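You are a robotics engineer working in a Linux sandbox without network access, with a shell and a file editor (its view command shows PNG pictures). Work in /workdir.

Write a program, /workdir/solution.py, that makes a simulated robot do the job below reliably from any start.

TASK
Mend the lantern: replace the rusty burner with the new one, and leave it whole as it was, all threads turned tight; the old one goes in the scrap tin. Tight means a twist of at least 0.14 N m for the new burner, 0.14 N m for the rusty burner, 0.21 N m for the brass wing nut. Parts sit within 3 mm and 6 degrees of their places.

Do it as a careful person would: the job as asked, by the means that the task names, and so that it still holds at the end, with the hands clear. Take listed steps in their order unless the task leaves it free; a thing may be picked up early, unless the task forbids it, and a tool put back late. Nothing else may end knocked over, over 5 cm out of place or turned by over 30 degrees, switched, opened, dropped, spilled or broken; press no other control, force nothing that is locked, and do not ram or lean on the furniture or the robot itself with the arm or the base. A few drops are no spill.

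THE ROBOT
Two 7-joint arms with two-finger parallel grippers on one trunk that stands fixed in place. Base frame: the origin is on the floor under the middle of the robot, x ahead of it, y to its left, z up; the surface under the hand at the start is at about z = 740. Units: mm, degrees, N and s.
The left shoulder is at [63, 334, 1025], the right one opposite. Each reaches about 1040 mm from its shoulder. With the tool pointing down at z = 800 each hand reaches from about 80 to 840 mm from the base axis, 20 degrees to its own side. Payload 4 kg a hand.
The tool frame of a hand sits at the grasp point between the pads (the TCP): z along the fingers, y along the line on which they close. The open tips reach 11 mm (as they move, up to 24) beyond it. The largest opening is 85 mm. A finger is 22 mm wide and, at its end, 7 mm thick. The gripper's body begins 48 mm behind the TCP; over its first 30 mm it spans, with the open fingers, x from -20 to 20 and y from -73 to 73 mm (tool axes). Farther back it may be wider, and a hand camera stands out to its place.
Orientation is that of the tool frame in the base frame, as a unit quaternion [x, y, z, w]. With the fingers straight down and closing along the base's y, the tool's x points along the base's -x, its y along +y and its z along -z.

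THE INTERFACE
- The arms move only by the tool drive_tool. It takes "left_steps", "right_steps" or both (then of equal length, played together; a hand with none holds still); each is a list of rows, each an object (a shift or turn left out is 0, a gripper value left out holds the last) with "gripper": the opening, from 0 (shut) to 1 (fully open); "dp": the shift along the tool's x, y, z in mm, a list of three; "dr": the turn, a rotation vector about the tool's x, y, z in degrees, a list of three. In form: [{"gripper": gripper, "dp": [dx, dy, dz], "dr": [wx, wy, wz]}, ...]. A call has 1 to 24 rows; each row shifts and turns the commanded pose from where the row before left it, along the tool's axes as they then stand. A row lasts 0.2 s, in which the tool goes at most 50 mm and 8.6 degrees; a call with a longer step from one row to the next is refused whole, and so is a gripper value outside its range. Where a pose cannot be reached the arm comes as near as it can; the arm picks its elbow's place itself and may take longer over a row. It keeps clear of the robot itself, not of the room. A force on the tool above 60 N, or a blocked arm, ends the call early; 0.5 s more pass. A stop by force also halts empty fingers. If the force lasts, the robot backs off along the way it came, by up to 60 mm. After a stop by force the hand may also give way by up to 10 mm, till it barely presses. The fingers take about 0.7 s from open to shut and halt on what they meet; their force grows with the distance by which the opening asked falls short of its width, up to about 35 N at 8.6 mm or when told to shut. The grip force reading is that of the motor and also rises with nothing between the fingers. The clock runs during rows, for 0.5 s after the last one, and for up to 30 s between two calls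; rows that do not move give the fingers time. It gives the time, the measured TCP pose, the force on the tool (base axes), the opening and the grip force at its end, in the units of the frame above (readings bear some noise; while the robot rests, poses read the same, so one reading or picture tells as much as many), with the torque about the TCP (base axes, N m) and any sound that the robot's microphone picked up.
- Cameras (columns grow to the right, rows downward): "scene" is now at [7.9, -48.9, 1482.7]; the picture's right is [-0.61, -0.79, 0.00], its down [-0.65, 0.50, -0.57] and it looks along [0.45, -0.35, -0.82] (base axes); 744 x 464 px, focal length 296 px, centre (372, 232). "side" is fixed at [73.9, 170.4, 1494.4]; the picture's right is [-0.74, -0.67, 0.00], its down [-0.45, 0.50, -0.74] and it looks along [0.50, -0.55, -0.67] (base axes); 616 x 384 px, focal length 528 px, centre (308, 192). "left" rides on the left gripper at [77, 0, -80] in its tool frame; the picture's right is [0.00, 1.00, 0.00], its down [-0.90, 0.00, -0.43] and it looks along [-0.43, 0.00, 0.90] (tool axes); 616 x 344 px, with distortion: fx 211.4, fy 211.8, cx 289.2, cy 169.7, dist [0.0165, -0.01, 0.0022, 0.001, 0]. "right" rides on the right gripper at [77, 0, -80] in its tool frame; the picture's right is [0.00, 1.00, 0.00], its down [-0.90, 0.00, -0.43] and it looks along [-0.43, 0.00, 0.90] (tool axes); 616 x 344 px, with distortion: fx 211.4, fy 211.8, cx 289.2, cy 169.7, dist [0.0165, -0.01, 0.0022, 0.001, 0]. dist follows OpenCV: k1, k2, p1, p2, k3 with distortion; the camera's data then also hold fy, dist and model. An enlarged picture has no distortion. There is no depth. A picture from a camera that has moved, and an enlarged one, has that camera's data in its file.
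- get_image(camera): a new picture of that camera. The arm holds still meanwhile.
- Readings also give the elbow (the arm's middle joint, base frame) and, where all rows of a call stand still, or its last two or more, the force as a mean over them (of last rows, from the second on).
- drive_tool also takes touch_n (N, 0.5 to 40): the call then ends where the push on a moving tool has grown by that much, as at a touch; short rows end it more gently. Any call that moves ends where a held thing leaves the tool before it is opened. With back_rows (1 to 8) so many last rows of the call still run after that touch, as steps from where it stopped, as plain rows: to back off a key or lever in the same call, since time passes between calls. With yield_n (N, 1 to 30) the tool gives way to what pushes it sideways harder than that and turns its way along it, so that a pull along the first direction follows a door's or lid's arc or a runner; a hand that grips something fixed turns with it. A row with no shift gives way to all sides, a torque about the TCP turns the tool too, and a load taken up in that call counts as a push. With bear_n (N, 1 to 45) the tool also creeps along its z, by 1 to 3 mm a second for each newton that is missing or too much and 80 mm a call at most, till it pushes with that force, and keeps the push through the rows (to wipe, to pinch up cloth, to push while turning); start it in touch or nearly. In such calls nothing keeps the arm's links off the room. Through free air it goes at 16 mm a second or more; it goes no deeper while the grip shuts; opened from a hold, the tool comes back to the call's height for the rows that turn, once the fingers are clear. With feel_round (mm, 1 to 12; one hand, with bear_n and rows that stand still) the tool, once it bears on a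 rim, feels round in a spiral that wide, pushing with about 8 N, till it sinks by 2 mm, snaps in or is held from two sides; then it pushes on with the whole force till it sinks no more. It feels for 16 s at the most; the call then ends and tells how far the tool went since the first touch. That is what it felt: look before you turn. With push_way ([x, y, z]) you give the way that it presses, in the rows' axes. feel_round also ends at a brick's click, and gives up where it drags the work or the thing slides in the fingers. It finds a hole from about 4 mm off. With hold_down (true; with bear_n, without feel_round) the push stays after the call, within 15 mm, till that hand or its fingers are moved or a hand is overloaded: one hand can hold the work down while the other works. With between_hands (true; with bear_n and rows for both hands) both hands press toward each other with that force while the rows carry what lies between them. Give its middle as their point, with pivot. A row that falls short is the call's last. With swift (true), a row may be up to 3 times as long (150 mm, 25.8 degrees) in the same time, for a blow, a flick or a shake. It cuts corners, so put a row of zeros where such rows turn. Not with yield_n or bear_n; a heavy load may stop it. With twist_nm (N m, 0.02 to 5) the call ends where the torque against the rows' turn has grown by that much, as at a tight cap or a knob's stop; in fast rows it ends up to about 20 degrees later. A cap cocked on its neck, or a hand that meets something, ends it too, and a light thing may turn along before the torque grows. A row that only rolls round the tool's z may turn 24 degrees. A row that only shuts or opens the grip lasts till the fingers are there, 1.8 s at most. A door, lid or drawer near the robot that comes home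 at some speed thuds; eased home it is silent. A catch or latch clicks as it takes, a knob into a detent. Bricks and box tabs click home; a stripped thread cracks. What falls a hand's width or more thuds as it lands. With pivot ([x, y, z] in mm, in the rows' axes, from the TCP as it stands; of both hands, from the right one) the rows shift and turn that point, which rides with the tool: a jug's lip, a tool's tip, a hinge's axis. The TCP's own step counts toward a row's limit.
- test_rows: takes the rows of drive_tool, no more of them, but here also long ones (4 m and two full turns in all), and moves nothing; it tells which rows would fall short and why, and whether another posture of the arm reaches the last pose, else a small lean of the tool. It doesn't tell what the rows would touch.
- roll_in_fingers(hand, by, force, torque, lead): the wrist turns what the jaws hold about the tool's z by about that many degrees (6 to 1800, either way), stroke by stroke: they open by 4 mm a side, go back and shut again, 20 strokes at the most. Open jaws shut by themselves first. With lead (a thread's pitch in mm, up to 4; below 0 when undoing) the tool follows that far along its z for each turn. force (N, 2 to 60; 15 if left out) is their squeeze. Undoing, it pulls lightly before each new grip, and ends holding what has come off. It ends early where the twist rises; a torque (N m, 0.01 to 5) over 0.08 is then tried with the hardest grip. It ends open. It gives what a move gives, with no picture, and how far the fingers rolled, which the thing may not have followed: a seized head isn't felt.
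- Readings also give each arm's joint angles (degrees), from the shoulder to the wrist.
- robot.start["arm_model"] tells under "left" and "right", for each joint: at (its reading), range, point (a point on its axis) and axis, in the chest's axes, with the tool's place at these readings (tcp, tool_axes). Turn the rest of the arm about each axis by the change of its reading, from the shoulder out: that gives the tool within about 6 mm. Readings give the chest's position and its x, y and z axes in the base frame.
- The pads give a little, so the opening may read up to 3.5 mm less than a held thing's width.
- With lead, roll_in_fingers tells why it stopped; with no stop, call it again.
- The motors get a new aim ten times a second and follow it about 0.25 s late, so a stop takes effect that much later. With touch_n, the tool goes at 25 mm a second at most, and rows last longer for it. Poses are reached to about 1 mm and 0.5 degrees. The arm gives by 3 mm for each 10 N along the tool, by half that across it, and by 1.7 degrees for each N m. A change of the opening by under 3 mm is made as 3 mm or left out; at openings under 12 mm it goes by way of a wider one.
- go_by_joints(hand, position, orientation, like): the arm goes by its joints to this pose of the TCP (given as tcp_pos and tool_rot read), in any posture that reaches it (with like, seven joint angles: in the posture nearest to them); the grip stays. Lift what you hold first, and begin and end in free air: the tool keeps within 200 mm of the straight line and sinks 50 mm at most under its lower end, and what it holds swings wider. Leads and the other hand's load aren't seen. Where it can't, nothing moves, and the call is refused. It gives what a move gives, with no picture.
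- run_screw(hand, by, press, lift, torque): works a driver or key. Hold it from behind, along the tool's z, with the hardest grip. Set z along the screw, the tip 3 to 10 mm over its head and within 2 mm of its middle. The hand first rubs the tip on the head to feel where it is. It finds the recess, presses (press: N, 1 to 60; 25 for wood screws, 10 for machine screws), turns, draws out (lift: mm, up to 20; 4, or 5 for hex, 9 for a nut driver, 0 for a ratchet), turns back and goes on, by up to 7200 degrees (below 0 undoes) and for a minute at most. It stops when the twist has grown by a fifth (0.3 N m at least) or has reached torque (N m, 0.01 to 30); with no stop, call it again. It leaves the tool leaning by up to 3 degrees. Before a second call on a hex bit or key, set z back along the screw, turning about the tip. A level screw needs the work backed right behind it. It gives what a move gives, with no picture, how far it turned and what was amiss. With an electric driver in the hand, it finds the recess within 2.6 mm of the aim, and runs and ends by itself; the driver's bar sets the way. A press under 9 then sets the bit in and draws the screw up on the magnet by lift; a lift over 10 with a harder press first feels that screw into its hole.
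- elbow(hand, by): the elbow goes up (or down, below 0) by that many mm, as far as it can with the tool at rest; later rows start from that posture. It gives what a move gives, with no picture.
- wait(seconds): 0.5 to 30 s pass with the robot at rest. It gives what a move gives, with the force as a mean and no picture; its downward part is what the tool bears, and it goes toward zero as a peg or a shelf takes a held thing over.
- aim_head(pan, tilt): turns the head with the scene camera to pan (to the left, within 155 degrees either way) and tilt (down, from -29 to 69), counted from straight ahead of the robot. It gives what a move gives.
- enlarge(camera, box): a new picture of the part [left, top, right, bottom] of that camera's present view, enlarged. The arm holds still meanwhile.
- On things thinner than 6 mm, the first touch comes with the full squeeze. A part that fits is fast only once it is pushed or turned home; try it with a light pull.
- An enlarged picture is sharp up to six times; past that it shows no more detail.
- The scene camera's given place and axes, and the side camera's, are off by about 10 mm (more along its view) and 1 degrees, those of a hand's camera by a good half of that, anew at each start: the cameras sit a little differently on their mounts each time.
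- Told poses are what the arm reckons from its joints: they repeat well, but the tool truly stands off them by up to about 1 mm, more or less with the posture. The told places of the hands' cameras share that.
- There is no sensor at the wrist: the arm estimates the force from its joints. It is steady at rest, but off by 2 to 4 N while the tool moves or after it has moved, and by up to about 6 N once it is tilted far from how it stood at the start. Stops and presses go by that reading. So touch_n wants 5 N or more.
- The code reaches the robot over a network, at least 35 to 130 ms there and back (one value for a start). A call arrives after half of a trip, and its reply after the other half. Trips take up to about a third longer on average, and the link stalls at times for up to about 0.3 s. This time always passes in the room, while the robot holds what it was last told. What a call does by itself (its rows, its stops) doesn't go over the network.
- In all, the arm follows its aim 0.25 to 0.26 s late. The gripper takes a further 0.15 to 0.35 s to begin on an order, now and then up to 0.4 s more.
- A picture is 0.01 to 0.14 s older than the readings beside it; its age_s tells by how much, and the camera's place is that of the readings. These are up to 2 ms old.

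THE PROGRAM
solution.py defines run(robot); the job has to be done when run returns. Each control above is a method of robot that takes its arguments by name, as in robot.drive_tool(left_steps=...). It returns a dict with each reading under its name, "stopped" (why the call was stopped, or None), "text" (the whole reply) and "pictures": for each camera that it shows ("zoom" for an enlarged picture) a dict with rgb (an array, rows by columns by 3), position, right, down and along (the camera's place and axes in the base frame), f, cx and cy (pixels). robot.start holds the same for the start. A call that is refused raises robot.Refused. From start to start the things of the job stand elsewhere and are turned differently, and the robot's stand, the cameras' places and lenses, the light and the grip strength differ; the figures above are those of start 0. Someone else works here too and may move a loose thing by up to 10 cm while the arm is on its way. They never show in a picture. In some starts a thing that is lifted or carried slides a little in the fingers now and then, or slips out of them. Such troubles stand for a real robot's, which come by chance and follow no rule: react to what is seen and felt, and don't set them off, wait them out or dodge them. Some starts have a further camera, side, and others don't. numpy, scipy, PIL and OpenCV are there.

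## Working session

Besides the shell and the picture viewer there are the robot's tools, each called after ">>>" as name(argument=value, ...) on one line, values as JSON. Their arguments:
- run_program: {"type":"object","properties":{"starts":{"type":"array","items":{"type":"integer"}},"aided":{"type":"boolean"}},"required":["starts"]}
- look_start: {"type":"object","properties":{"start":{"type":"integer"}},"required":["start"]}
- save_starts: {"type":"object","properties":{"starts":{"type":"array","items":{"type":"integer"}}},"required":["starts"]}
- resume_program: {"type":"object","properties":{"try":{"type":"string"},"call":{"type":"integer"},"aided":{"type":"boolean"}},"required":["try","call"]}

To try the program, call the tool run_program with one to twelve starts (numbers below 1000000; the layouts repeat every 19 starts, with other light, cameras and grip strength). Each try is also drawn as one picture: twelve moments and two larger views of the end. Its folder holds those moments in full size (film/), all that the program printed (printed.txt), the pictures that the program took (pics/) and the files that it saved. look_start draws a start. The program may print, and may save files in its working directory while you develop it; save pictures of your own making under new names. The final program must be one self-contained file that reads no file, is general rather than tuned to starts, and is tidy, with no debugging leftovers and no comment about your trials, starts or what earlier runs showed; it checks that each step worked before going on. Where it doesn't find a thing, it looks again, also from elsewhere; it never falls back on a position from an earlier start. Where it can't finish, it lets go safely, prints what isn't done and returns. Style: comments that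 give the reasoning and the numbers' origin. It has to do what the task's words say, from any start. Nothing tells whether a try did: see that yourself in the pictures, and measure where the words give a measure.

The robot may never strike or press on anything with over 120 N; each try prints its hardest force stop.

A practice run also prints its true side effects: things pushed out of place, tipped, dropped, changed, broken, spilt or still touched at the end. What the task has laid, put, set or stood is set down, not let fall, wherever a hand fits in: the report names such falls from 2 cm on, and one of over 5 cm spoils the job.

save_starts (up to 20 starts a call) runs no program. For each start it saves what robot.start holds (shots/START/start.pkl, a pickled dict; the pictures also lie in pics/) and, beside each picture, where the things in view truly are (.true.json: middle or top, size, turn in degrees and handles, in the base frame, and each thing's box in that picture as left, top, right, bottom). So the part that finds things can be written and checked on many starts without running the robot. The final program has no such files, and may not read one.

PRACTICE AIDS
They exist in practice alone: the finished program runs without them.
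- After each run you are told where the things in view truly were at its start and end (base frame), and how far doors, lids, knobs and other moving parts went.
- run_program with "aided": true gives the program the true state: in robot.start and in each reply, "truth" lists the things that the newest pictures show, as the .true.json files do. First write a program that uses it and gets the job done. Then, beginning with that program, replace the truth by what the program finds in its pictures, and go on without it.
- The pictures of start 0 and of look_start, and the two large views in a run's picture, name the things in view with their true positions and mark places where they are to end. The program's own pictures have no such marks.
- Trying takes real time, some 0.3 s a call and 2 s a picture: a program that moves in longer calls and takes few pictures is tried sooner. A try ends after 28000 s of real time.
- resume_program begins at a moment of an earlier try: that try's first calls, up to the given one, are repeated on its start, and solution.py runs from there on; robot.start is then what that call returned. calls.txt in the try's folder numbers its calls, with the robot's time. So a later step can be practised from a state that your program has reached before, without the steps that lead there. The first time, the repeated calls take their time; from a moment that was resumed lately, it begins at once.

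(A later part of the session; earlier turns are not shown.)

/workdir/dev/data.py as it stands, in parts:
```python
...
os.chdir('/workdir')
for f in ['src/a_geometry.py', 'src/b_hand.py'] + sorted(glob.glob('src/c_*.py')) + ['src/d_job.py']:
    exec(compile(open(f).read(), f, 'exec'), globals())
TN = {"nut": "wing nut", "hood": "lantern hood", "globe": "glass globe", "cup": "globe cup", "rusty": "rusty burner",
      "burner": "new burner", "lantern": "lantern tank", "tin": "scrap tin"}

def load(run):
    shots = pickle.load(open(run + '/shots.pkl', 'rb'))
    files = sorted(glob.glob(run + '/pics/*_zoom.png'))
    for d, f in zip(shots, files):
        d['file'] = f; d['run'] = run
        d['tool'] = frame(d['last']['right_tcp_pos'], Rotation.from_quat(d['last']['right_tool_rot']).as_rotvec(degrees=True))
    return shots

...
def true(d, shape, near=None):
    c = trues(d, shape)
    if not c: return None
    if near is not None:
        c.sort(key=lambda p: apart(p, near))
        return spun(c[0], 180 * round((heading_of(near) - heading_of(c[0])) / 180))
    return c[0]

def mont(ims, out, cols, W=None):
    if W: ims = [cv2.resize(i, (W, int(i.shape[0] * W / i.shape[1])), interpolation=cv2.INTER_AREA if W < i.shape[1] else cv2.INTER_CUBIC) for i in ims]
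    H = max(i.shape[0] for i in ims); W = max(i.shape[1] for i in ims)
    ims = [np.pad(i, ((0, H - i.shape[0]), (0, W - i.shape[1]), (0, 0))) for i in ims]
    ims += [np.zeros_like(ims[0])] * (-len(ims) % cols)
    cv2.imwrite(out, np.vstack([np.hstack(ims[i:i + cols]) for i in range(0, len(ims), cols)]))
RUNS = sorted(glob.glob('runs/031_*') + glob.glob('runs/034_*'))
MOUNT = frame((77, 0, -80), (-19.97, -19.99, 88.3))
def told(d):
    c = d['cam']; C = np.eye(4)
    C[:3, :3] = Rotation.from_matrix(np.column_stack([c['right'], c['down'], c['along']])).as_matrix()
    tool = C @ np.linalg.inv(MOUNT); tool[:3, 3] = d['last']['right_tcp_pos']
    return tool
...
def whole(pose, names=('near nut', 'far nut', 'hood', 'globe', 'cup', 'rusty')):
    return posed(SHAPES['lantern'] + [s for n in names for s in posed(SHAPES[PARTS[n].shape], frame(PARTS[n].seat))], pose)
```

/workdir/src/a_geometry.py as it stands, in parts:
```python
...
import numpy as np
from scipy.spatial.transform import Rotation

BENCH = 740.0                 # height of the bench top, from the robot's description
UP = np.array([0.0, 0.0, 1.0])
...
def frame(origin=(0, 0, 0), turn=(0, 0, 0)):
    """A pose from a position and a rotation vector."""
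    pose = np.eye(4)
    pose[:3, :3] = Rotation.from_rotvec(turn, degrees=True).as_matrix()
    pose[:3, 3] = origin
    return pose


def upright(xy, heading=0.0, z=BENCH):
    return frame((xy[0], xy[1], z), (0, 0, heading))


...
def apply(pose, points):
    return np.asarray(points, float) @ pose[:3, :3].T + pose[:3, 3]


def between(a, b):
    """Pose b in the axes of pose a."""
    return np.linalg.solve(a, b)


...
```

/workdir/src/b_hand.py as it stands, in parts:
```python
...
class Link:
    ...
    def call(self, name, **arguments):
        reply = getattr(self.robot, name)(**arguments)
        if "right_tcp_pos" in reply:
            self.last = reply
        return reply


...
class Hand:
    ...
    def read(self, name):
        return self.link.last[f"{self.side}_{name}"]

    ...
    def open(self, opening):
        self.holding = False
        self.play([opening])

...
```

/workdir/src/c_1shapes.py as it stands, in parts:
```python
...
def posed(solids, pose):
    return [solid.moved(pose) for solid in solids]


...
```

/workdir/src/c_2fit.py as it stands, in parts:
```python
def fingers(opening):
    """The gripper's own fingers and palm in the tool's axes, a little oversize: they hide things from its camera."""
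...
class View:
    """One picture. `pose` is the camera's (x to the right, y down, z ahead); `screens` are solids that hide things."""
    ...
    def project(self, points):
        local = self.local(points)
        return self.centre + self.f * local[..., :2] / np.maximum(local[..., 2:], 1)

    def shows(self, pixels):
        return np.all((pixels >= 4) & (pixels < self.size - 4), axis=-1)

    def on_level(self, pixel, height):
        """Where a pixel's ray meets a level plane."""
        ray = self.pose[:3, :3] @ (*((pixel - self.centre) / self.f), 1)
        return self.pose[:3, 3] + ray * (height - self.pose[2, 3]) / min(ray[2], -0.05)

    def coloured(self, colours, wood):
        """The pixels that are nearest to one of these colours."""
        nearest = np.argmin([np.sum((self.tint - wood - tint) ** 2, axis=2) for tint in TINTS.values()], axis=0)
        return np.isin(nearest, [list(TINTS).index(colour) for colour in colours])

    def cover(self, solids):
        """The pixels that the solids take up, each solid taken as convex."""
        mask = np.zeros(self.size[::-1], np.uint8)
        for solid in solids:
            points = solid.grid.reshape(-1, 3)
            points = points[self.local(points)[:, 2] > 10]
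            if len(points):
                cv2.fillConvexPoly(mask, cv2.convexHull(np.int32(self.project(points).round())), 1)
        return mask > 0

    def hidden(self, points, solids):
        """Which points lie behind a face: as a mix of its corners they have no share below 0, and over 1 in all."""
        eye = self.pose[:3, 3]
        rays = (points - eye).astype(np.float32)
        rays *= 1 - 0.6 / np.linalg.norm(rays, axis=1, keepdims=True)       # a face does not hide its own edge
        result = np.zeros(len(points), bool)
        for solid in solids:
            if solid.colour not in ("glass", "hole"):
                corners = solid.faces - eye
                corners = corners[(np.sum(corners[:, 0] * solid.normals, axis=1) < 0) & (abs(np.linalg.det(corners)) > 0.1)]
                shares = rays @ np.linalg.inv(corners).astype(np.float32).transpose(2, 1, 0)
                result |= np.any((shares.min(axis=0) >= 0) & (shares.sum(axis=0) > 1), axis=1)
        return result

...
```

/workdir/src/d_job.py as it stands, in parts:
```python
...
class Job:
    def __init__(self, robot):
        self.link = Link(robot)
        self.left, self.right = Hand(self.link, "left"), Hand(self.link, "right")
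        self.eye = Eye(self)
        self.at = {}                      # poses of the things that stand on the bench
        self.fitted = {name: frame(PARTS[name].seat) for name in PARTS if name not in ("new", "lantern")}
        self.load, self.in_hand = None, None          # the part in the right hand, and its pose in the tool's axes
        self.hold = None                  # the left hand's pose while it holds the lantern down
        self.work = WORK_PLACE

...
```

```bash
cd /workdir && cat tmp/cls.py tmp/t_fit.py tmp/t_hand.py && python -c "
import sys; sys.path.insert(0,'dev')
from data import *
ims=[]
for r in RUNS[6:9]:
    for d in load(r):
        if 'survey' in d['where'] and 'calib' not in d['where']: ims.append(cv2.imread(d['file']))
mont(ims,'tmp/o.png',4,480)
"
```

```text
import sys; sys.path.insert(0,'dev'); sys.path.insert(0,'tmp')
from data import *
TINTS={"wood":(0,0),"blue":(-.45,.45),"steel":(-.19,.21),"glass":(-.17,.06),"brass":(.05,-.45),"rust":(.2,0),"red":(.45,.04)}
COL=np.array([(60,110,160),(255,80,0),(150,150,150),(0,220,0),(0,230,255),(200,0,200),(0,0,255)],np.uint8)
ims=[]
for r in ['runs/034_start1','runs/034_start11','runs/034_start21','runs/034_start6']:
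    s=load(r); vs=[view(d) for d in s[:4]]
    def ch(v): L=np.log(v.rgb+6); return np.dstack([L[...,0]-L[...,1],L[...,2]-L[...,1]])
    g=np.array([(x,y,740) for x in range(320,720,6) for y in range(-650,150,6)])
    W=[]
    for v in vs:
        px=v.project(g); px=px[v.shows(px)].astype(int); W.append(ch(v)[px[:,1],px[:,0]])
    w=np.median(np.vstack(W),0)
    X,Y=np.meshgrid(np.arange(1000,100,-5),np.arange(500,-900,-5),indexing='ij'); G=np.dstack([X,Y,X*0+740]).reshape(-1,3)
    votes=np.zeros(len(G))
    for i,v in enumerate(vs):
        c=np.linalg.norm((ch(v)-w)[:,:,None]-np.array(list(TINTS.values())),axis=3)
        lab=c.argmin(2); wood=(c[...,0]<0.085)
        px=v.project(G); k=v.shows(px)&(v.local(G)[:,2]>50); p=px[k].round().astype(int); votes[k]+=wood[p[:,1],p[:,0]]
        if i in(1,2): im=COL[lab]; im[(lab==0)&~wood]=(0,0,0); ims+=[v.raw[...,::-1],im]
    ims.append(cv2.resize(cv2.applyColorMap((votes.reshape(X.shape)*63).astype(np.uint8),cv2.COLORMAP_VIRIDIS),(616,346),interpolation=cv2.INTER_NEAREST))
mont(ims,'tmp/o.png',5,400)
import sys; sys.path.insert(0,'dev'); sys.path.insert(0,'tmp')
from data import *
import time
np.set_printoptions(precision=2,suppress=True,linewidth=200)
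mounts=pickle.load(open('tmp/mounts.pkl','rb'))
rng=np.random.default_rng(0); R={}; bad=[]
def scen(d,but):
    return [s for sh in TN for p in trues(d,sh) if not (sh==but[0] and apart(p,but[1])<1) and apart(p,but[1])<150 for s in posed(SHAPES[sh],p)]
t0=time.time(); n=0
for r in mounts:
    for d in load(r):
        w=d['where'].split('/')[-2]; name=d['name']
        if w not in('on_bench','on_lantern','in_hand'): continue
        shape=PARTS[name].shape; v=view(d,mounts[r]); fing=v.screens
        first=w=='on_lantern' and d['args']['box']!=None and (not R.get('_l') or R['_l']!=(r,d['call']-1))
        if first: R['_l']=(r,d['call']); shape='lantern'
        near=(d['at']['lantern'] if shape=='lantern' else d['tool'])
        T=true(d,shape,near)
        if T is None: continue
        if shape=='lantern' and w=='on_bench': S=whole(np.eye(4),('near nut','far nut','hood')); v.screens=fing
        else: S=SHAPES[shape]; v.screens=fing+scen(d,(shape,T))
        rnd=shape not in('lantern','hood','nut')
        if w=='in_hand':
            if rnd: T=spun(T,heading_of(d['tool'])-heading_of(T))
            spread=np.array((.5,.5,2.5,0,1.5,0 if rnd else 1 if shape=='hood' else 10))
            off=rng.normal(size=6)*spread*(.5,.5,1,0,.3,1)
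        else:
            spread=np.array((2,2,0,0,0,0 if rnd else 3 if shape!='nut' else 5)); off=rng.uniform(-2,2,size=6)*spread
        G=T@frame(off[:3],off[3:])
        gs=[spun(G,a) for a in range(0,180,20)] if shape=='nut' and w!='in_hand' else [G]
        pose,sc=align(v,S,gs,spread); n+=1
        e=between(T,pose); e=np.r_[e[:3,3],turn_of(e)[1],wrap(heading_of(e),180)]
        if shape=='nut' and abs(wrap(heading_of(between(T,pose))))>90: e[3]=0
        # the same at a wrong place
        _,sc2=align(v,S,[shifted(T,*(14*toward(rng.uniform(0,360))))],spread)
        R.setdefault((w,shape),[]).append(np.r_[e,sc,sc2])
        if length(e[:2])>1.1 or abs(e[2])>1.2 or abs(e[4])>(4 if shape=='nut' else 1): bad.append((r,d['call'],w,shape,e,sc)); bad[-1]+=(draw(v,[(v.contour(posed(S,pose)),(0,255,255))]),)
print((time.time()-t0)/n/2,'s each')
for k,a in R.items():
    if k=='_l': continue
    a=np.array(a); print(k,len(a),'mean',a[:,:5].mean(0),'std',a[:,:5].std(0),'score',np.percentile(a[:,5],[0,10,50]),'wrong',np.percentile(a[:,6],[50,90,100]))
for b in bad: print(b[:5],round(b[5],2))
if bad: mont([b[-1] for b in bad[:12]],'tmp/o.png',3)
import sys; sys.path.insert(0,'dev'); sys.path.insert(0,'tmp')
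from data import *
np.set_printoptions(precision=2,suppress=True,linewidth=200)
mounts=pickle.load(open('tmp/mounts.pkl','rb'))
PIV=dict(hood=39.6,nut=6,globe=70,cup=7,burner=10)
ims=[]
for r in mounts:
    for d in load(r):
        if 'in_hand' not in d['where']: continue
        name=d['name']; shape=PARTS[name].shape; v=view(d,mounts[r])
        T=true(d,shape,d['tool'])
        t=sorted([t for t in d['truth'] if TN[shape] in t['name']],key=lambda t:length(np.subtract(t['centre'][:2],T[:2,3])))[0]
        v.screens=v.screens+[s for sh in TN for p in trues(d,sh) if not (sh==shape and apart(p,T)<1) and apart(p,T)<150 for s in posed(SHAPES[sh],p)]
        piv=frame((0,0,PIV[shape]))
        G=v.tool@frame((0,0,PARTS[name].grip),(180,0,0))@piv
        S=posed(SHAPES[shape],np.linalg.inv(piv))
        pose,sc=align(v,S,[G],(.6,.4,2.5,4 if shape=='hood' else .3,4,1 if shape=='hood' else 8 if shape=='nut' else 0))
        e=between(G,pose); P=pose@np.linalg.inv(piv); c=apply(P,(0,0,t['size'][2]/2))
        print(r[-10:],d['call'],shape,e[:3,3],turn_of(e),'tilt %.1f/%d'%(tilt_of(P),t['tilt']),'centre err',c-t['centre'],'%.2f'%sc)
        if shape in('hood','globe') : ims.append(draw(v,[(v.contour(posed(S,pose),7),(0,255,255))],2)[:,350:900])
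mont(ims[:4]+ims[-4:],'tmp/o.png',4,480)
```

View /workdir/tmp/o.png

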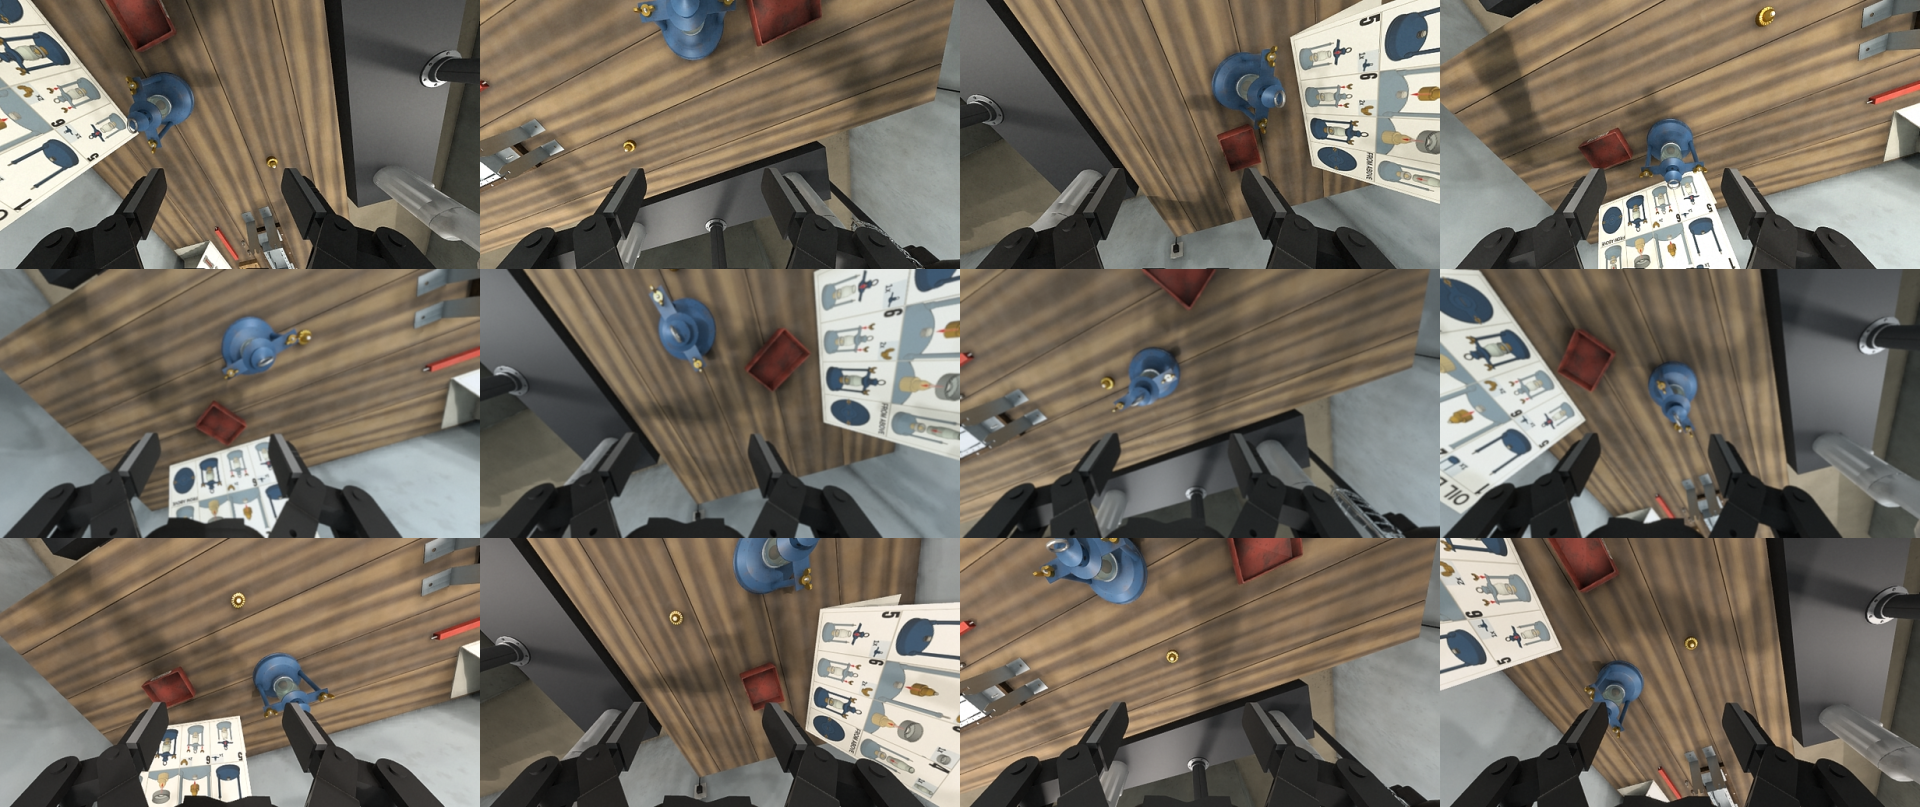

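View /workdir/start0/pics/000_scene.png

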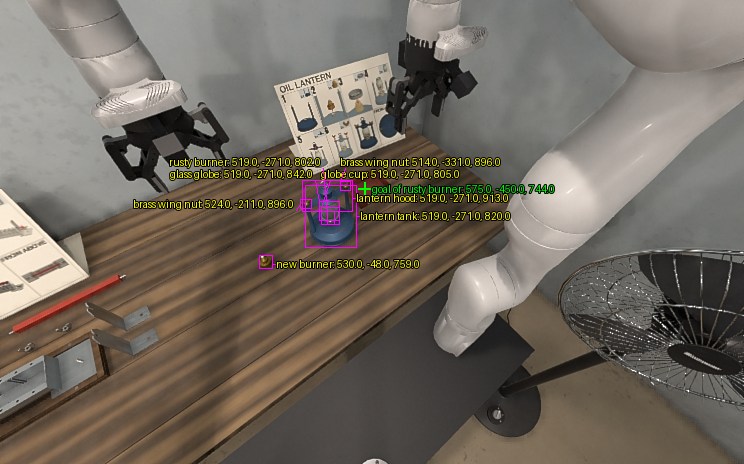

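```bash
cd /workdir && python -c "
import sys; sys.path.insert(0,'dev')
from data import *
s=load(RUNS[7])
for d in s[:6]: print(d['cam'], d['last']['right_tcp_pos'], d['last']['right_tool_rot'], (told(d)@MOUNT)[:3,3]-d['cam']['position'])
st=pickle.load(open('shots/3/start.pkl','rb'))
print({k:(v if k!='rgb' else v.shape) for k,v in st['pictures']['right'].items()}, st['right_tcp_pos'], st['right_tool_rot'])
"; grep -l "MOVED\|Dropped" runs/03*/log.txt; grep -h -B3 -A1 "MOVED" runs/03*/log.txt | cut -c1-230; grep -h -B8 "^Traceback" $(grep -l "Dropped" runs/03*/log.txt) | cut -c1-250
```

```text
{'position': array([ 408.3, -138.2, 1179.9]), 'right': array([0.4092, 0.9124, 0.001 ]), 'down': array([ 0.8235, -0.3698,  0.4301]), 'along': array([ 0.3929, -0.1752, -0.9028]), 'f': 200.8, 'cx': 285.4, 'cy': 173.5, 'age_s': 0.111} [479.9, -170.2, 1099.9] [0.209, 0.978, 0.0, 0.0] [ 1.34001589 -0.51418068  0.007361  ]
{'position': array([ 510.5,  -99.2, 1179.4]), 'right': array([ 0.9113, -0.4116, -0.0049]), 'down': array([-0.3699, -0.8239,  0.4293]), 'along': array([-0.1807, -0.3894, -0.9031]), 'f': 200.8, 'cx': 285.4, 'cy': 173.5, 'age_s': 0.083} [480.0, -168.9, 1099.5] [0.84, 0.543, -0.002, -0.001] [1.57173283 0.21382462 0.17784388]
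{'position': array([ 548.7, -201.4, 1180. ]), 'right': array([-0.4142, -0.9103, -0.0025]), 'down': array([-0.8235,  0.3735,  0.4269]), 'along': array([-0.3876,  0.1789, -0.9043]), 'f': 200.8, 'cx': 285.4, 'cy': 173.5, 'age_s': 0.112} [480.1, -170.0, 1099.8] [0.977, -0.212, 0.003, 0.001] [ 1.10921352 -0.60549517  0.08246278]
{'position': array([ 447.5, -240.2, 1178.9]), 'right': array([-0.9111,  0.4123,  0.0037]), 'down': array([0.3735, 0.8215, 0.4309]), 'along': array([ 0.1747,  0.3939, -0.9024]), 'f': 200.8, 'cx': 285.4, 'cy': 173.5, 'age_s': 0.095} [479.6, -169.7, 1099.6] [-0.542, 0.84, 0.0, -0.001] [0.54170618 0.19961365 0.64329097]
{'position': array([ 444.5, -141.9, 1079.7]), 'right': array([-9.647e-01,  2.633e-01,  1.000e-04]), 'down': array([0.2373, 0.8691, 0.4341]), 'along': array([ 0.1142,  0.4188, -0.9009]), 'f': 317.9, 'cx': 346.7, 'cy': 229.4, 'age_s': 0.096} [465.8, -67.4, 1000.0] [-0.608, 0.794, 0.001, 0.001] [ 0.88714313 -0.09823491 -0.02931139]
{'position': array([ 563.7, -130.6, 1080.1]), 'right': array([-0.263 , -0.9648,  0.0012]), 'down': array([-0.8701,  0.2377,  0.4316]), 'along': array([-0.4167,  0.1125, -0.9021]), 'f': 352.4, 'cx': 347.4, 'cy': 172.4, 'age_s': 0.103} [490.5, -110.6, 1000.3] [0.991, -0.131, -0.001, 0.001] [ 1.21718694 -0.24814766  0.08175514]
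{'position': array([ 332.4, -356.8, 1177. ]), 'right': array([ 1.8e-03,  1.0e+00, -5.0e-04]), 'down': array([ 0.902 , -0.0015,  0.4317]), 'along': array([ 0.4317, -0.0013, -0.902 ]), 'f': 211.4, 'cx': 289.2, 'cy': 169.7, 'fy': 211.8, 'dist': array([ 0.0165, -0.01  ,  0.0022,  0.001 ,  0.    ]), 'model': 'radial', 'age_s': 0.019, 'rgb': (344, 616, 3)} [409.1, -358.0, 1097.1] [0.0, 1.0, 0.0, 0.0]
runs/034_start1/log.txt
runs/034_start17/log.txt
23 t46 pick_up/travel R22 [426.4 -110.1 809.8] b-10 F[1 -1 0] Tz-0.08 w50.3 J32,-13 e1357 |burner 441 -55 759 y-84 t0 |tank 671 -79 820 y-93 t0 
24 find/on_bench/shoot PIC
25 find/on_bench/shoot PIC
   # MOVED new [ 427. -110.  740.] (array([441., -55., 740.]), 0)
26 t48 pick_up/travel R4 [441.1 -55.5 809.6] b-9 F[1 -1 1] Tz0.04 w50.3 J32,-19 e1339 |burner 441 -55 759 y-84 t0 |tank 671 -79 820 y-93 t0 
198 t467 undo_burner/comes_free R4 [541.1 -143.9 822.0] b40 F[-4 -1 1] Tz-0.19 w33.5 J-24,2 e1327 |burner 542 -143 807 y-33 t0 |tank 542 -143 820 y165 t0 ['stopped in row 4 (right hand): the force on the tool changed by as much as was asked; the comm
199 t468 undo_burner/comes_free R1 [541.2 -143.9 822.0] b40 F[-6 -4 3] Tz-0.17 w33.5 J-23,2 e1326 |burner 542 -143 807 y-33 t0 |tank 542 -143 820 y165 t0 
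200 t473 undo_burner/stroke_back R8 [541.7 -141.1 820.7] b-70 F[-2 2 -0] Tz-0.13 w33.5 J57,-53 e1273 |burner 542 -143 807 y-33 t0 |tank 542 -143 820 y165 t0 
201 t474 undo_burner R5 [541.4 -143.8 821.3] b40 F[-3 -2 0] Tz-0.13 w33.5 J-24,2 e1326 |burner 543 -142 807 y77 t1 |tank 542 -143 820 y165 t0 
202 t477 undo_burner/comes_free R4 [541.5 -143.3 828.2] b40 F[-0 1 1] Tz-0.03 w33.5 J-24,2 e1330 |burner 543 -142 814 y77 t0 |tank 542 -143 820 y165 t0 
203 t478 undo_burner R2 [541.8 -142.4 837.0] b40 F[-1 0 -0] Tz-0.08 w33.5 J-24,2 e1333 |tank 542 -143 820 y165 t0 |tank 542 -143 820 y165 t0 
204 t480 undo_burner R3 [542.3 -142.9 836.6] b-15 F[-0 1 -0] Tz-0.04 w33.5 J17,-24 e1341 |tank 542 -143 820 y165 t0 |tank 542 -143 820 y165 t0 
205 t482 set_down/travel R15 [568.2 -341.4 822.7] b-15 F[-0 1 -0] Tz0.04 w0.0 J15,-2 e1341 |burner 562 -289 759 y33 t0 |tank 542 -143 820 y165 t0 ['stopped in row 11 (right hand): the held thing left the tool; the commanded pose is now the measured o
Traceback (most recent call last):
```

```bash
cd /workdir && cat > src/c_3eye.py <<'EOF'


# ---------------------------------------------------------------- the eye

# The patch that each shape makes on the bench: its colours, radius and height.
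PATCHES = {"lantern": (["blue"], 62, 30), "hood": (["blue"], 27, 15), "tin": (["red"], 48, 20),
           "globe": (["glass", "steel"], 24, 35), "cup": (["glass", "steel"], 24, 6),
           "burner": (["brass"], 15, 15), "rusty": (["rust"], 15, 15), "nut": (["brass"], 8, 9)}
CELL = 3.0                    # the map of the bench covers all that the right arm can reach
MAP = np.stack(np.meshgrid(np.arange(100, 1000, CELL), np.arange(-900, 400, CELL), BENCH, indexing="ij"), -1)[:, :, 0]


def camera_pose(picture):
    pose = frame(picture["position"])
    pose[:3, :3] = Rotation.from_matrix(np.column_stack([picture[key] for key in ("right", "down", "along")])).as_matrix()
    return pose


def disc(radius):
    return cv2.getStructuringElement(cv2.MORPH_ELLIPSE, (2 * round(radius / CELL) + 1,) * 2)


def within(values, radius):
    """For each cell of the map, the sum of the values within a radius."""
    return cv2.filter2D(values.astype(np.float32), -1, disc(radius).astype(np.float32))


def mapped(view, mask, height=0.0):
    """A picture's mask on the map: what each cell shows at that height."""
    cells = MAP + height * UP
    pixels = view.project(cells)
    columns, rows = np.int32(pixels.round().clip(0, view.size - 1)).transpose(2, 0, 1)
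    return mask[rows, columns] & view.shows(pixels) & (view.local(cells)[..., 2] > 30)


class Eye:
    """The right hand's camera. It sees the held part and its seat from one place, so its errors cancel."""

    def __init__(self, hand, scene):
        self.hand, self.scene = hand, scene
        self.lens = hand.link.robot.start["pictures"]["right"]
        self.told = between(hand.pose, camera_pose(self.lens))
        self.mount = self.told            # the camera's pose in the tool's axes
        self.wood = np.zeros(2)           # the bench's tint
        self.clearance = None             # for each cell of the map, how far the bench is bare round it

    def look(self, at=(), but=(), margin=6.0):
        """An enlarged picture of these solids, or of all in sight. Known things hide others, but for those named."""
        size = np.array(self.lens["rgb"].shape[1::-1])
        low, high = np.zeros(2), size
        if len(at):
            local = apply(np.linalg.inv(self.hand.pose @ self.mount), np.vstack([s.grid.reshape(-1, 3) for s in at]))
            depth = np.maximum(local[:, 2:], 20)
            pixels = self.lens["f"] * local[:, :2] / depth + (self.lens["cx"], self.lens["cy"])
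            slack = 5 + self.lens["f"] * margin / depth
            low, high = np.clip((pixels - slack).min(axis=0), 0, size - 20), np.clip((pixels + slack).max(axis=0), 20, size)
        picture = self.hand.link.call("enlarge", camera="right", box=[int(v) for v in (*low, *high)])["pictures"]["zoom"]
        tool = camera_pose(picture) @ np.linalg.inv(self.told)      # the camera's axes are told more finely than the tool's,
        tool[:3, 3] = self.hand.pose[:3, 3]                         # but the moves go by the tool's position
        view = View(picture, tool @ self.mount, posed(fingers(self.hand.width), tool) + self.scene.solids(but))
        view.tool = tool
        return view

    # ------------------------------------------------------------ the bench as a whole

    def map_bench(self, views):
        """Bare bench is what shows as wood in any picture, or is always hidden by the job's own things."""
        middle = (abs(MAP[..., 0] - 520) < 200) & (abs(MAP[..., 1] + 250) < 400)
        tints = [view.tint[tuple(np.int32(pixels[view.shows(pixels)]).T[::-1])]
                 for view in views for pixels in [view.project(MAP[middle])]]
        self.wood = np.median(np.vstack(tints), axis=0)
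        things = self.scene.solids()
        bare = np.any([mapped(view, np.linalg.norm(view.tint - self.wood, axis=2) < 0.085) for view in views], axis=0)
        hidden = np.any([mapped(view, cv2.dilate(np.uint8(view.cover(things)), np.ones((13, 13))) > 0) for view in views], axis=0)
        shown = np.any([mapped(view, cv2.dilate(np.uint8(view.cover(things + view.screens)), np.ones((13, 13))) == 0)
                        for view in views], axis=0)
        bare = cv2.morphologyEx(np.uint8(bare | (hidden & ~shown)), cv2.MORPH_CLOSE, disc(9), borderValue=0)
        self.clearance = CELL * cv2.distanceTransform(np.pad(bare, 1), cv2.DIST_L2, 5)[1:-1, 1:-1]

    def room(self, point):
        cell = np.clip(np.round((point[:2] - MAP[0, 0, :2]) / CELL), 0, np.array(MAP.shape[:2]) - 1)
        return float(self.clearance[tuple(cell.astype(int))])

    def patches(self, views, shape):
        """Places, the likeliest first, where the pictures show the shape's colour and size, with bench round it."""
        colours, radius, height = PATCHES[shape]
        seen = hits = 0
        for view in views:
            free = cv2.dilate(np.uint8(view.cover(view.screens)), np.ones((5, 5))) == 0
            seen = seen + mapped(view, free, height)
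            hits = hits + mapped(view, free & view.coloured(colours, self.wood), height)
        inside = within(hits, radius) / (within(seen, radius) + 0.3 * disc(radius).sum())
        outside = (within(hits, 2.5 * radius) - within(hits, 1.5 * radius)) \
            / (within(seen, 2.5 * radius) - within(seen, 1.5 * radius) + 1)
        on_bench = within(self.clearance > 0, radius + 40) / disc(radius + 40).sum() > 0.5 * (1 - (radius / (radius + 40)) ** 2)
        worth = (inside - outside) * on_bench
        places = []
        while worth.max() > 0.2 and len(places) < 3:
            best = np.unravel_index(worth.argmax(), worth.shape)
            places.append((MAP[best], worth[best]))
            worth[np.linalg.norm(MAP - MAP[best], axis=2) < 2 * radius + 20] = 0
        return places
EOF
cat > tmp/t_survey.py <<'EOF'
import sys; sys.path.insert(0,'dev')
from data import *
import time
np.set_printoptions(precision=2,suppress=True,linewidth=200)
class Sc:
    things=[]
    def solids(self,but=()): return self.things
ims=[]
for r in RUNS:
    s=load(r); vs=[view(d) for d in s[:4]]
    e=Eye.__new__(Eye); e.scene=Sc(); t=time.time()
    e.map_bench(vs); c0=e.clearance
    out=[]; things=[]
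    for shape in ('lantern','tin','burner'):
        T=next((true(d,shape) for d in s[:4] if true(d,shape) is not None),None)
        if shape=='tin': T=next(upright(t['top'],t['yaw']) for d in s[:4] for t in d['truth'] if t['name']=='scrap tin' and 'top' in t)
        P=e.patches(vs,shape)
        out.append(shape+' '+' '.join('%s %.2f'%((p[:2]-T[:2,3]).round(),w) for p,w in P))
        S=whole(T) if shape=='lantern' else posed(SHAPES[shape],T); things+=S
        for v in vs: v.screens=v.screens+S
    e.scene.things=things; e.map_bench(vs)
    print(r[-11:],e.wood,' | '.join(out),'%.1fs'%(time.time()-t))
    ims.append(cv2.applyColorMap(np.uint8(np.where(e.clearance>0,60+e.clearance*.7,0).clip(0,255))[::-1,::-1].copy(),cv2.COLORMAP_VIRIDIS))
mont(ims,'tmp/o.png',4)
EOF
python tmp/t_survey.py
```

```text
/031_start0 [ 0.17 -0.2 ] lantern [-2.  1.] 0.78 | tin [ 2. 21.] 0.76 [158. 795.] 0.27 | burner [-1.  0.] 0.78 1.2s
031_start10 [ 0.18 -0.23] lantern [-14.  -3.] 0.62 [130.  15.] 0.37 | tin [ 1. 10.] 0.86 [148. 799.] 0.35 | burner [ -5. -10.] 0.71 1.3s
031_start12 [ 0.16 -0.21] lantern [-1. -2.] 0.83 [ 344. -341.] 0.44 | tin [2. 7.] 0.85 [158. 799.] 0.30 | burner [-3. -5.] 0.87 1.3s
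031_start13 [ 0.18 -0.22] lantern [0. 1.] 0.80 [ 276. -560.] 0.31 [ 516. -191.] 0.24 | tin [-6. -1.] 0.86 [120. 686.] 0.27 | burner [-2. -1.] 0.70 1.2s
/031_start4 [ 0.16 -0.22] lantern [-6. -2.] 0.71 [ 189. -596.] 0.44 [ 402. -245.] 0.26 | tin [-2. -1.] 0.85 [172. 704.] 0.31 | burner [-4. -7.] 0.72 1.2s
/031_start6 [ 0.17 -0.25] lantern [-12.   2.] 0.61 [126.  44.] 0.34 [  96. -526.] 0.32 | tin [ 7. 18.] 0.86 [133. 792.] 0.29 | burner [-5.  5.] 0.74 1.1s
/034_start1 [ 0.16 -0.22] lantern [ 4. -1.] 0.70 [ 214. -352.] 0.35 | tin [2. 7.] 0.85 [158. 796.] 0.29 | burner [ 2. -5.] 0.87 1.2s
034_start11 [ 0.13 -0.18] lantern [ 0. -1.] 0.77 [ 339. -409.] 0.44 | tin [-4. -2.] 0.89 [ 68. 646.] 0.28 | burner [ 3. -6.] 0.67 1.2s
034_start17 [ 0.17 -0.21] lantern [-10.  -5.] 0.65 | tin [2. 7.] 0.86 [158. 799.] 0.29 | burner [ 0. -1.] 0.52 1.1s
034_start21 [ 0.18 -0.31] lantern [-2. -1.] 0.78 | tin [-1. 24.] 0.78 [158. 786.] 0.28 | burner [ -1. -10.] 0.83 1.2s
/034_start3 [ 0.13 -0.19] lantern [2. 6.] 0.57 [ 194. -450.] 0.27 | tin [ 3. 19.] 0.83 [135. 799.] 0.32 | burner [-10.  -9.] 0.49 1.1s
/034_start6 [ 0.17 -0.25] lantern [-9.  2.] 0.61 [  99. -526.] 0.33 [129.  44.] 0.33 | tin [ 7. 18.] 0.86 [130. 789.] 0.29 | burner [-5.  5.] 0.75 1.1s
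```

View /workdir/tmp/o.png

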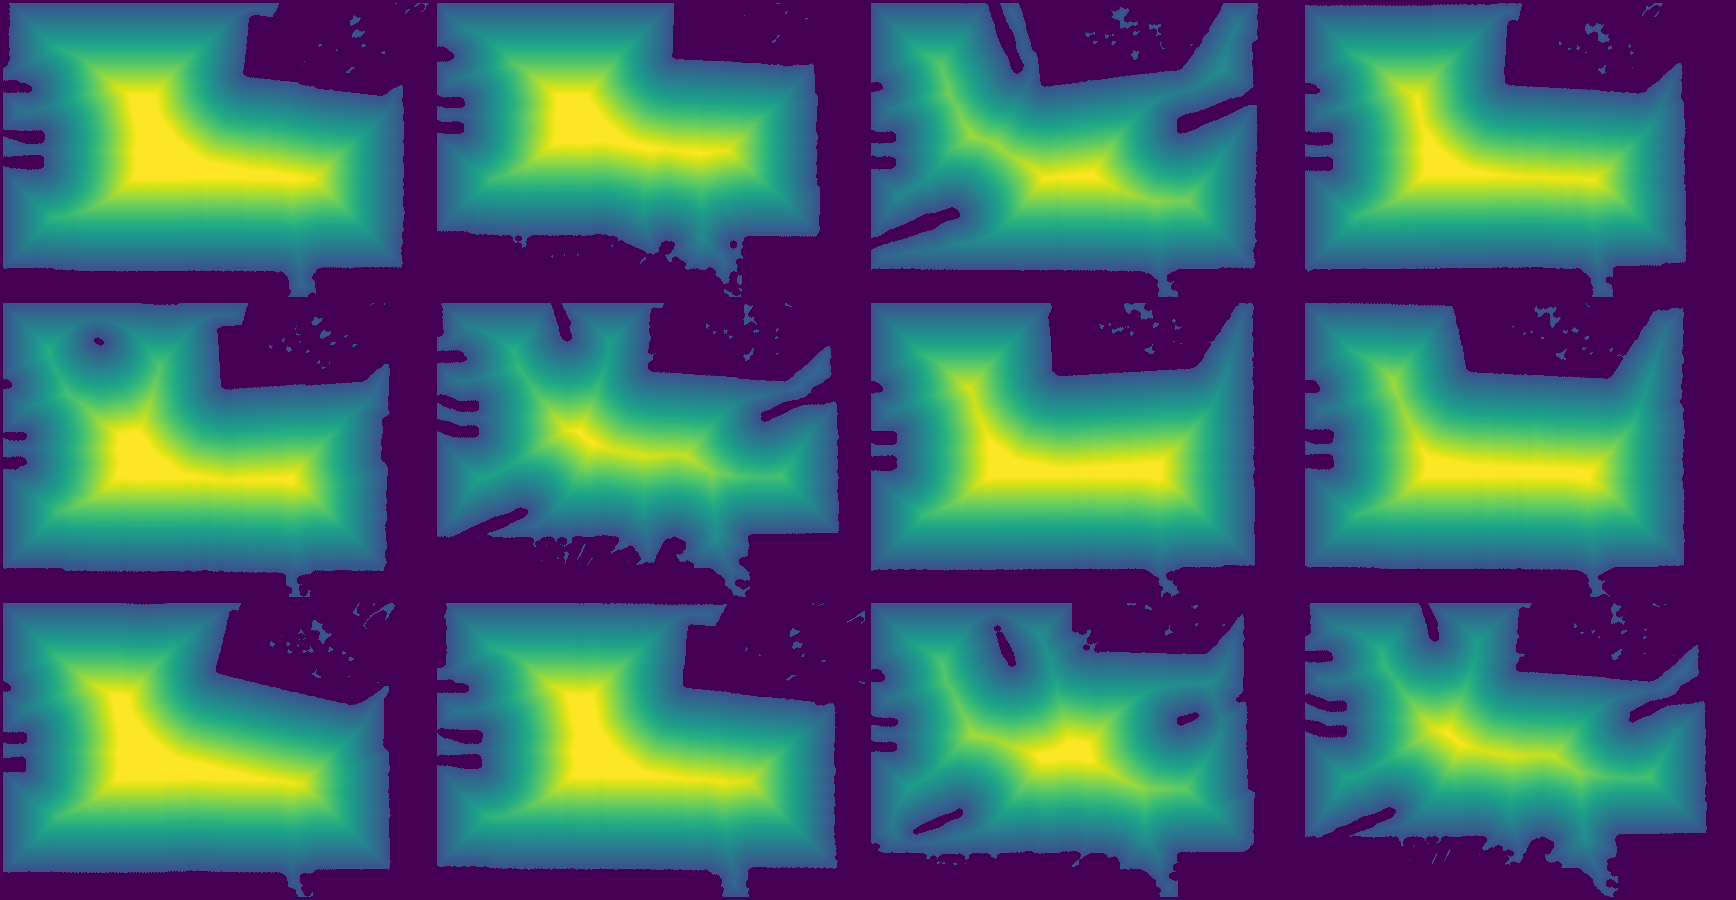

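```bash
cd /workdir && python - <<'EOF'
s=open('src/c_3eye.py').read()
a=s.index('    def map_bench'); b=s.index('    def room')
s=s[:a]+'''    def map_bench(self, views):
        """Bare bench is what shows as wood in any picture. A cell that no picture shows is like the nearest shown one."""
        middle = MAP[(abs(MAP[..., 0] - 520) < 200) & (abs(MAP[..., 1] + 250) < 400)]
        tints = [view.tint[tuple(np.int32(pixels[view.shows(pixels)]).T[::-1])]
                 for view in views for pixels in [view.project(middle)]]
        self.wood = np.median(np.vstack(tints), axis=0)
        bare = np.any([mapped(view, np.linalg.norm(view.tint - self.wood, axis=2) < 0.085) for view in views], axis=0)
        shown = bare | np.any([mapped(view, view.unscreened(8)) for view in views], axis=0)
        bare = bare[tuple(ndimage.distance_transform_edt(~shown, return_distances=False, return_indices=True))]
        bare = cv2.morphologyEx(np.uint8(bare), cv2.MORPH_CLOSE, disc(9))       # the joints between the planks
        bare = cv2.morphologyEx(bare, cv2.MORPH_OPEN, disc(45))                 # bits of floor in the same colour
        self.clearance = CELL * ndimage.distance_transform_edt(np.pad(bare, 1))[1:-1, 1:-1]

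'''+s[b:]
s=s.replace("free = cv2.dilate(np.uint8(view.cover(view.screens)), np.ones((5, 5))) == 0","free = view.unscreened(2)")
open('src/c_3eye.py','w').write(s)
s=open('src/c_2fit.py').read()
a=s.index('    def cover'); b=s.index('    def hidden')
s=s[:a]+'''    def unscreened(self, margin):
        """The pixels that lie at least `margin` pixels clear of the screens, each taken as convex."""
        mask = np.zeros(self.size[::-1], np.uint8)
        for solid in self.screens:
            points = solid.grid.reshape(-1, 3)
            points = points[self.local(points)[:, 2] > 10]
            if len(points):
                cv2.fillConvexPoly(mask, cv2.convexHull(np.int32(self.project(points).round())), 1)
        return cv2.dilate(mask, np.ones((2 * margin + 1,) * 2)) == 0

'''+s[b:]
a=s.index('    def on_level'); b=s.index('    def coloured')
s=s[:a]+s[b:]
open('src/c_2fit.py','w').write(s)
s=open('src/a_geometry.py').read()
s=s.replace("from scipy.spatial","from scipy import ndimage\nfrom scipy.spatial")
open('src/a_geometry.py','w').write(s)
EOF
python tmp/t_survey.py
```

```text
/031_start0 [ 0.17 -0.2 ] lantern [-2.  1.] 0.78 | tin [ 2. 21.] 0.76 [158. 795.] 0.27 | burner [-1.  0.] 0.78 1.2s
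031_start10 [ 0.18 -0.23] lantern [-14.  -3.] 0.62 [130.  15.] 0.37 [ 124. -588.] 0.37 | tin [-2. 16.] 0.84 [148. 799.] 0.35 | burner [ -5. -10.] 0.71 1.2s
031_start12 [ 0.16 -0.21] lantern [-1. -2.] 0.83 [ 344. -341.] 0.44 | tin [2. 7.] 0.85 [158. 799.] 0.30 | burner [-3. -5.] 0.87 1.2s
031_start13 [ 0.18 -0.22] lantern [0. 1.] 0.80 [ 276. -560.] 0.31 | tin [-6.  2.] 0.85 [120. 686.] 0.27 | burner [-2. -1.] 0.70 1.1s
/031_start4 [ 0.16 -0.22] lantern [-6. -2.] 0.71 [ 189. -596.] 0.44 [ 402. -248.] 0.27 | tin [-2. -1.] 0.85 [172. 704.] 0.31 | burner [-4. -7.] 0.72 1.1s
/031_start6 [ 0.17 -0.25] lantern [-12.   2.] 0.61 [126.  44.] 0.34 [  96. -526.] 0.32 | tin [ 1. 24.] 0.83 [133. 792.] 0.29 | burner [-5.  5.] 0.74 1.1s
/034_start1 [ 0.16 -0.22] lantern [-2.  2.] 0.70 [ 214. -352.] 0.35 | tin [-10.  25.] 0.74 [158. 796.] 0.29 | burner [ 2. -5.] 0.87 1.1s
034_start11 [ 0.13 -0.18] lantern [ 0. -1.] 0.77 [ 339. -412.] 0.44 | tin [-10.  -8.] 0.86 [ 68. 646.] 0.28 | burner [ 3. -6.] 0.67 1.2s
034_start17 [ 0.17 -0.21] lantern [-10.  -5.] 0.65 | tin [2. 7.] 0.86 [158. 799.] 0.29 | burner [ 0. -1.] 0.52 1.1s
034_start21 [ 0.18 -0.31] lantern [-2. -1.] 0.78 | tin [-1. 24.] 0.78 [158. 786.] 0.28 | burner [ -1. -10.] 0.83 1.2s
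/034_start3 [ 0.13 -0.19] lantern [2. 6.] 0.57 [ 188. -447.] 0.26 | tin [ 3. 19.] 0.83 [135. 799.] 0.32 | burner [-10.  -9.] 0.49 1.2s
/034_start6 [ 0.17 -0.25] lantern [-9.  2.] 0.61 [  99. -526.] 0.33 [129.  44.] 0.33 | tin [ 1. 27.] 0.83 [130. 789.] 0.29 | burner [-5.  5.] 0.75 1.2s
```

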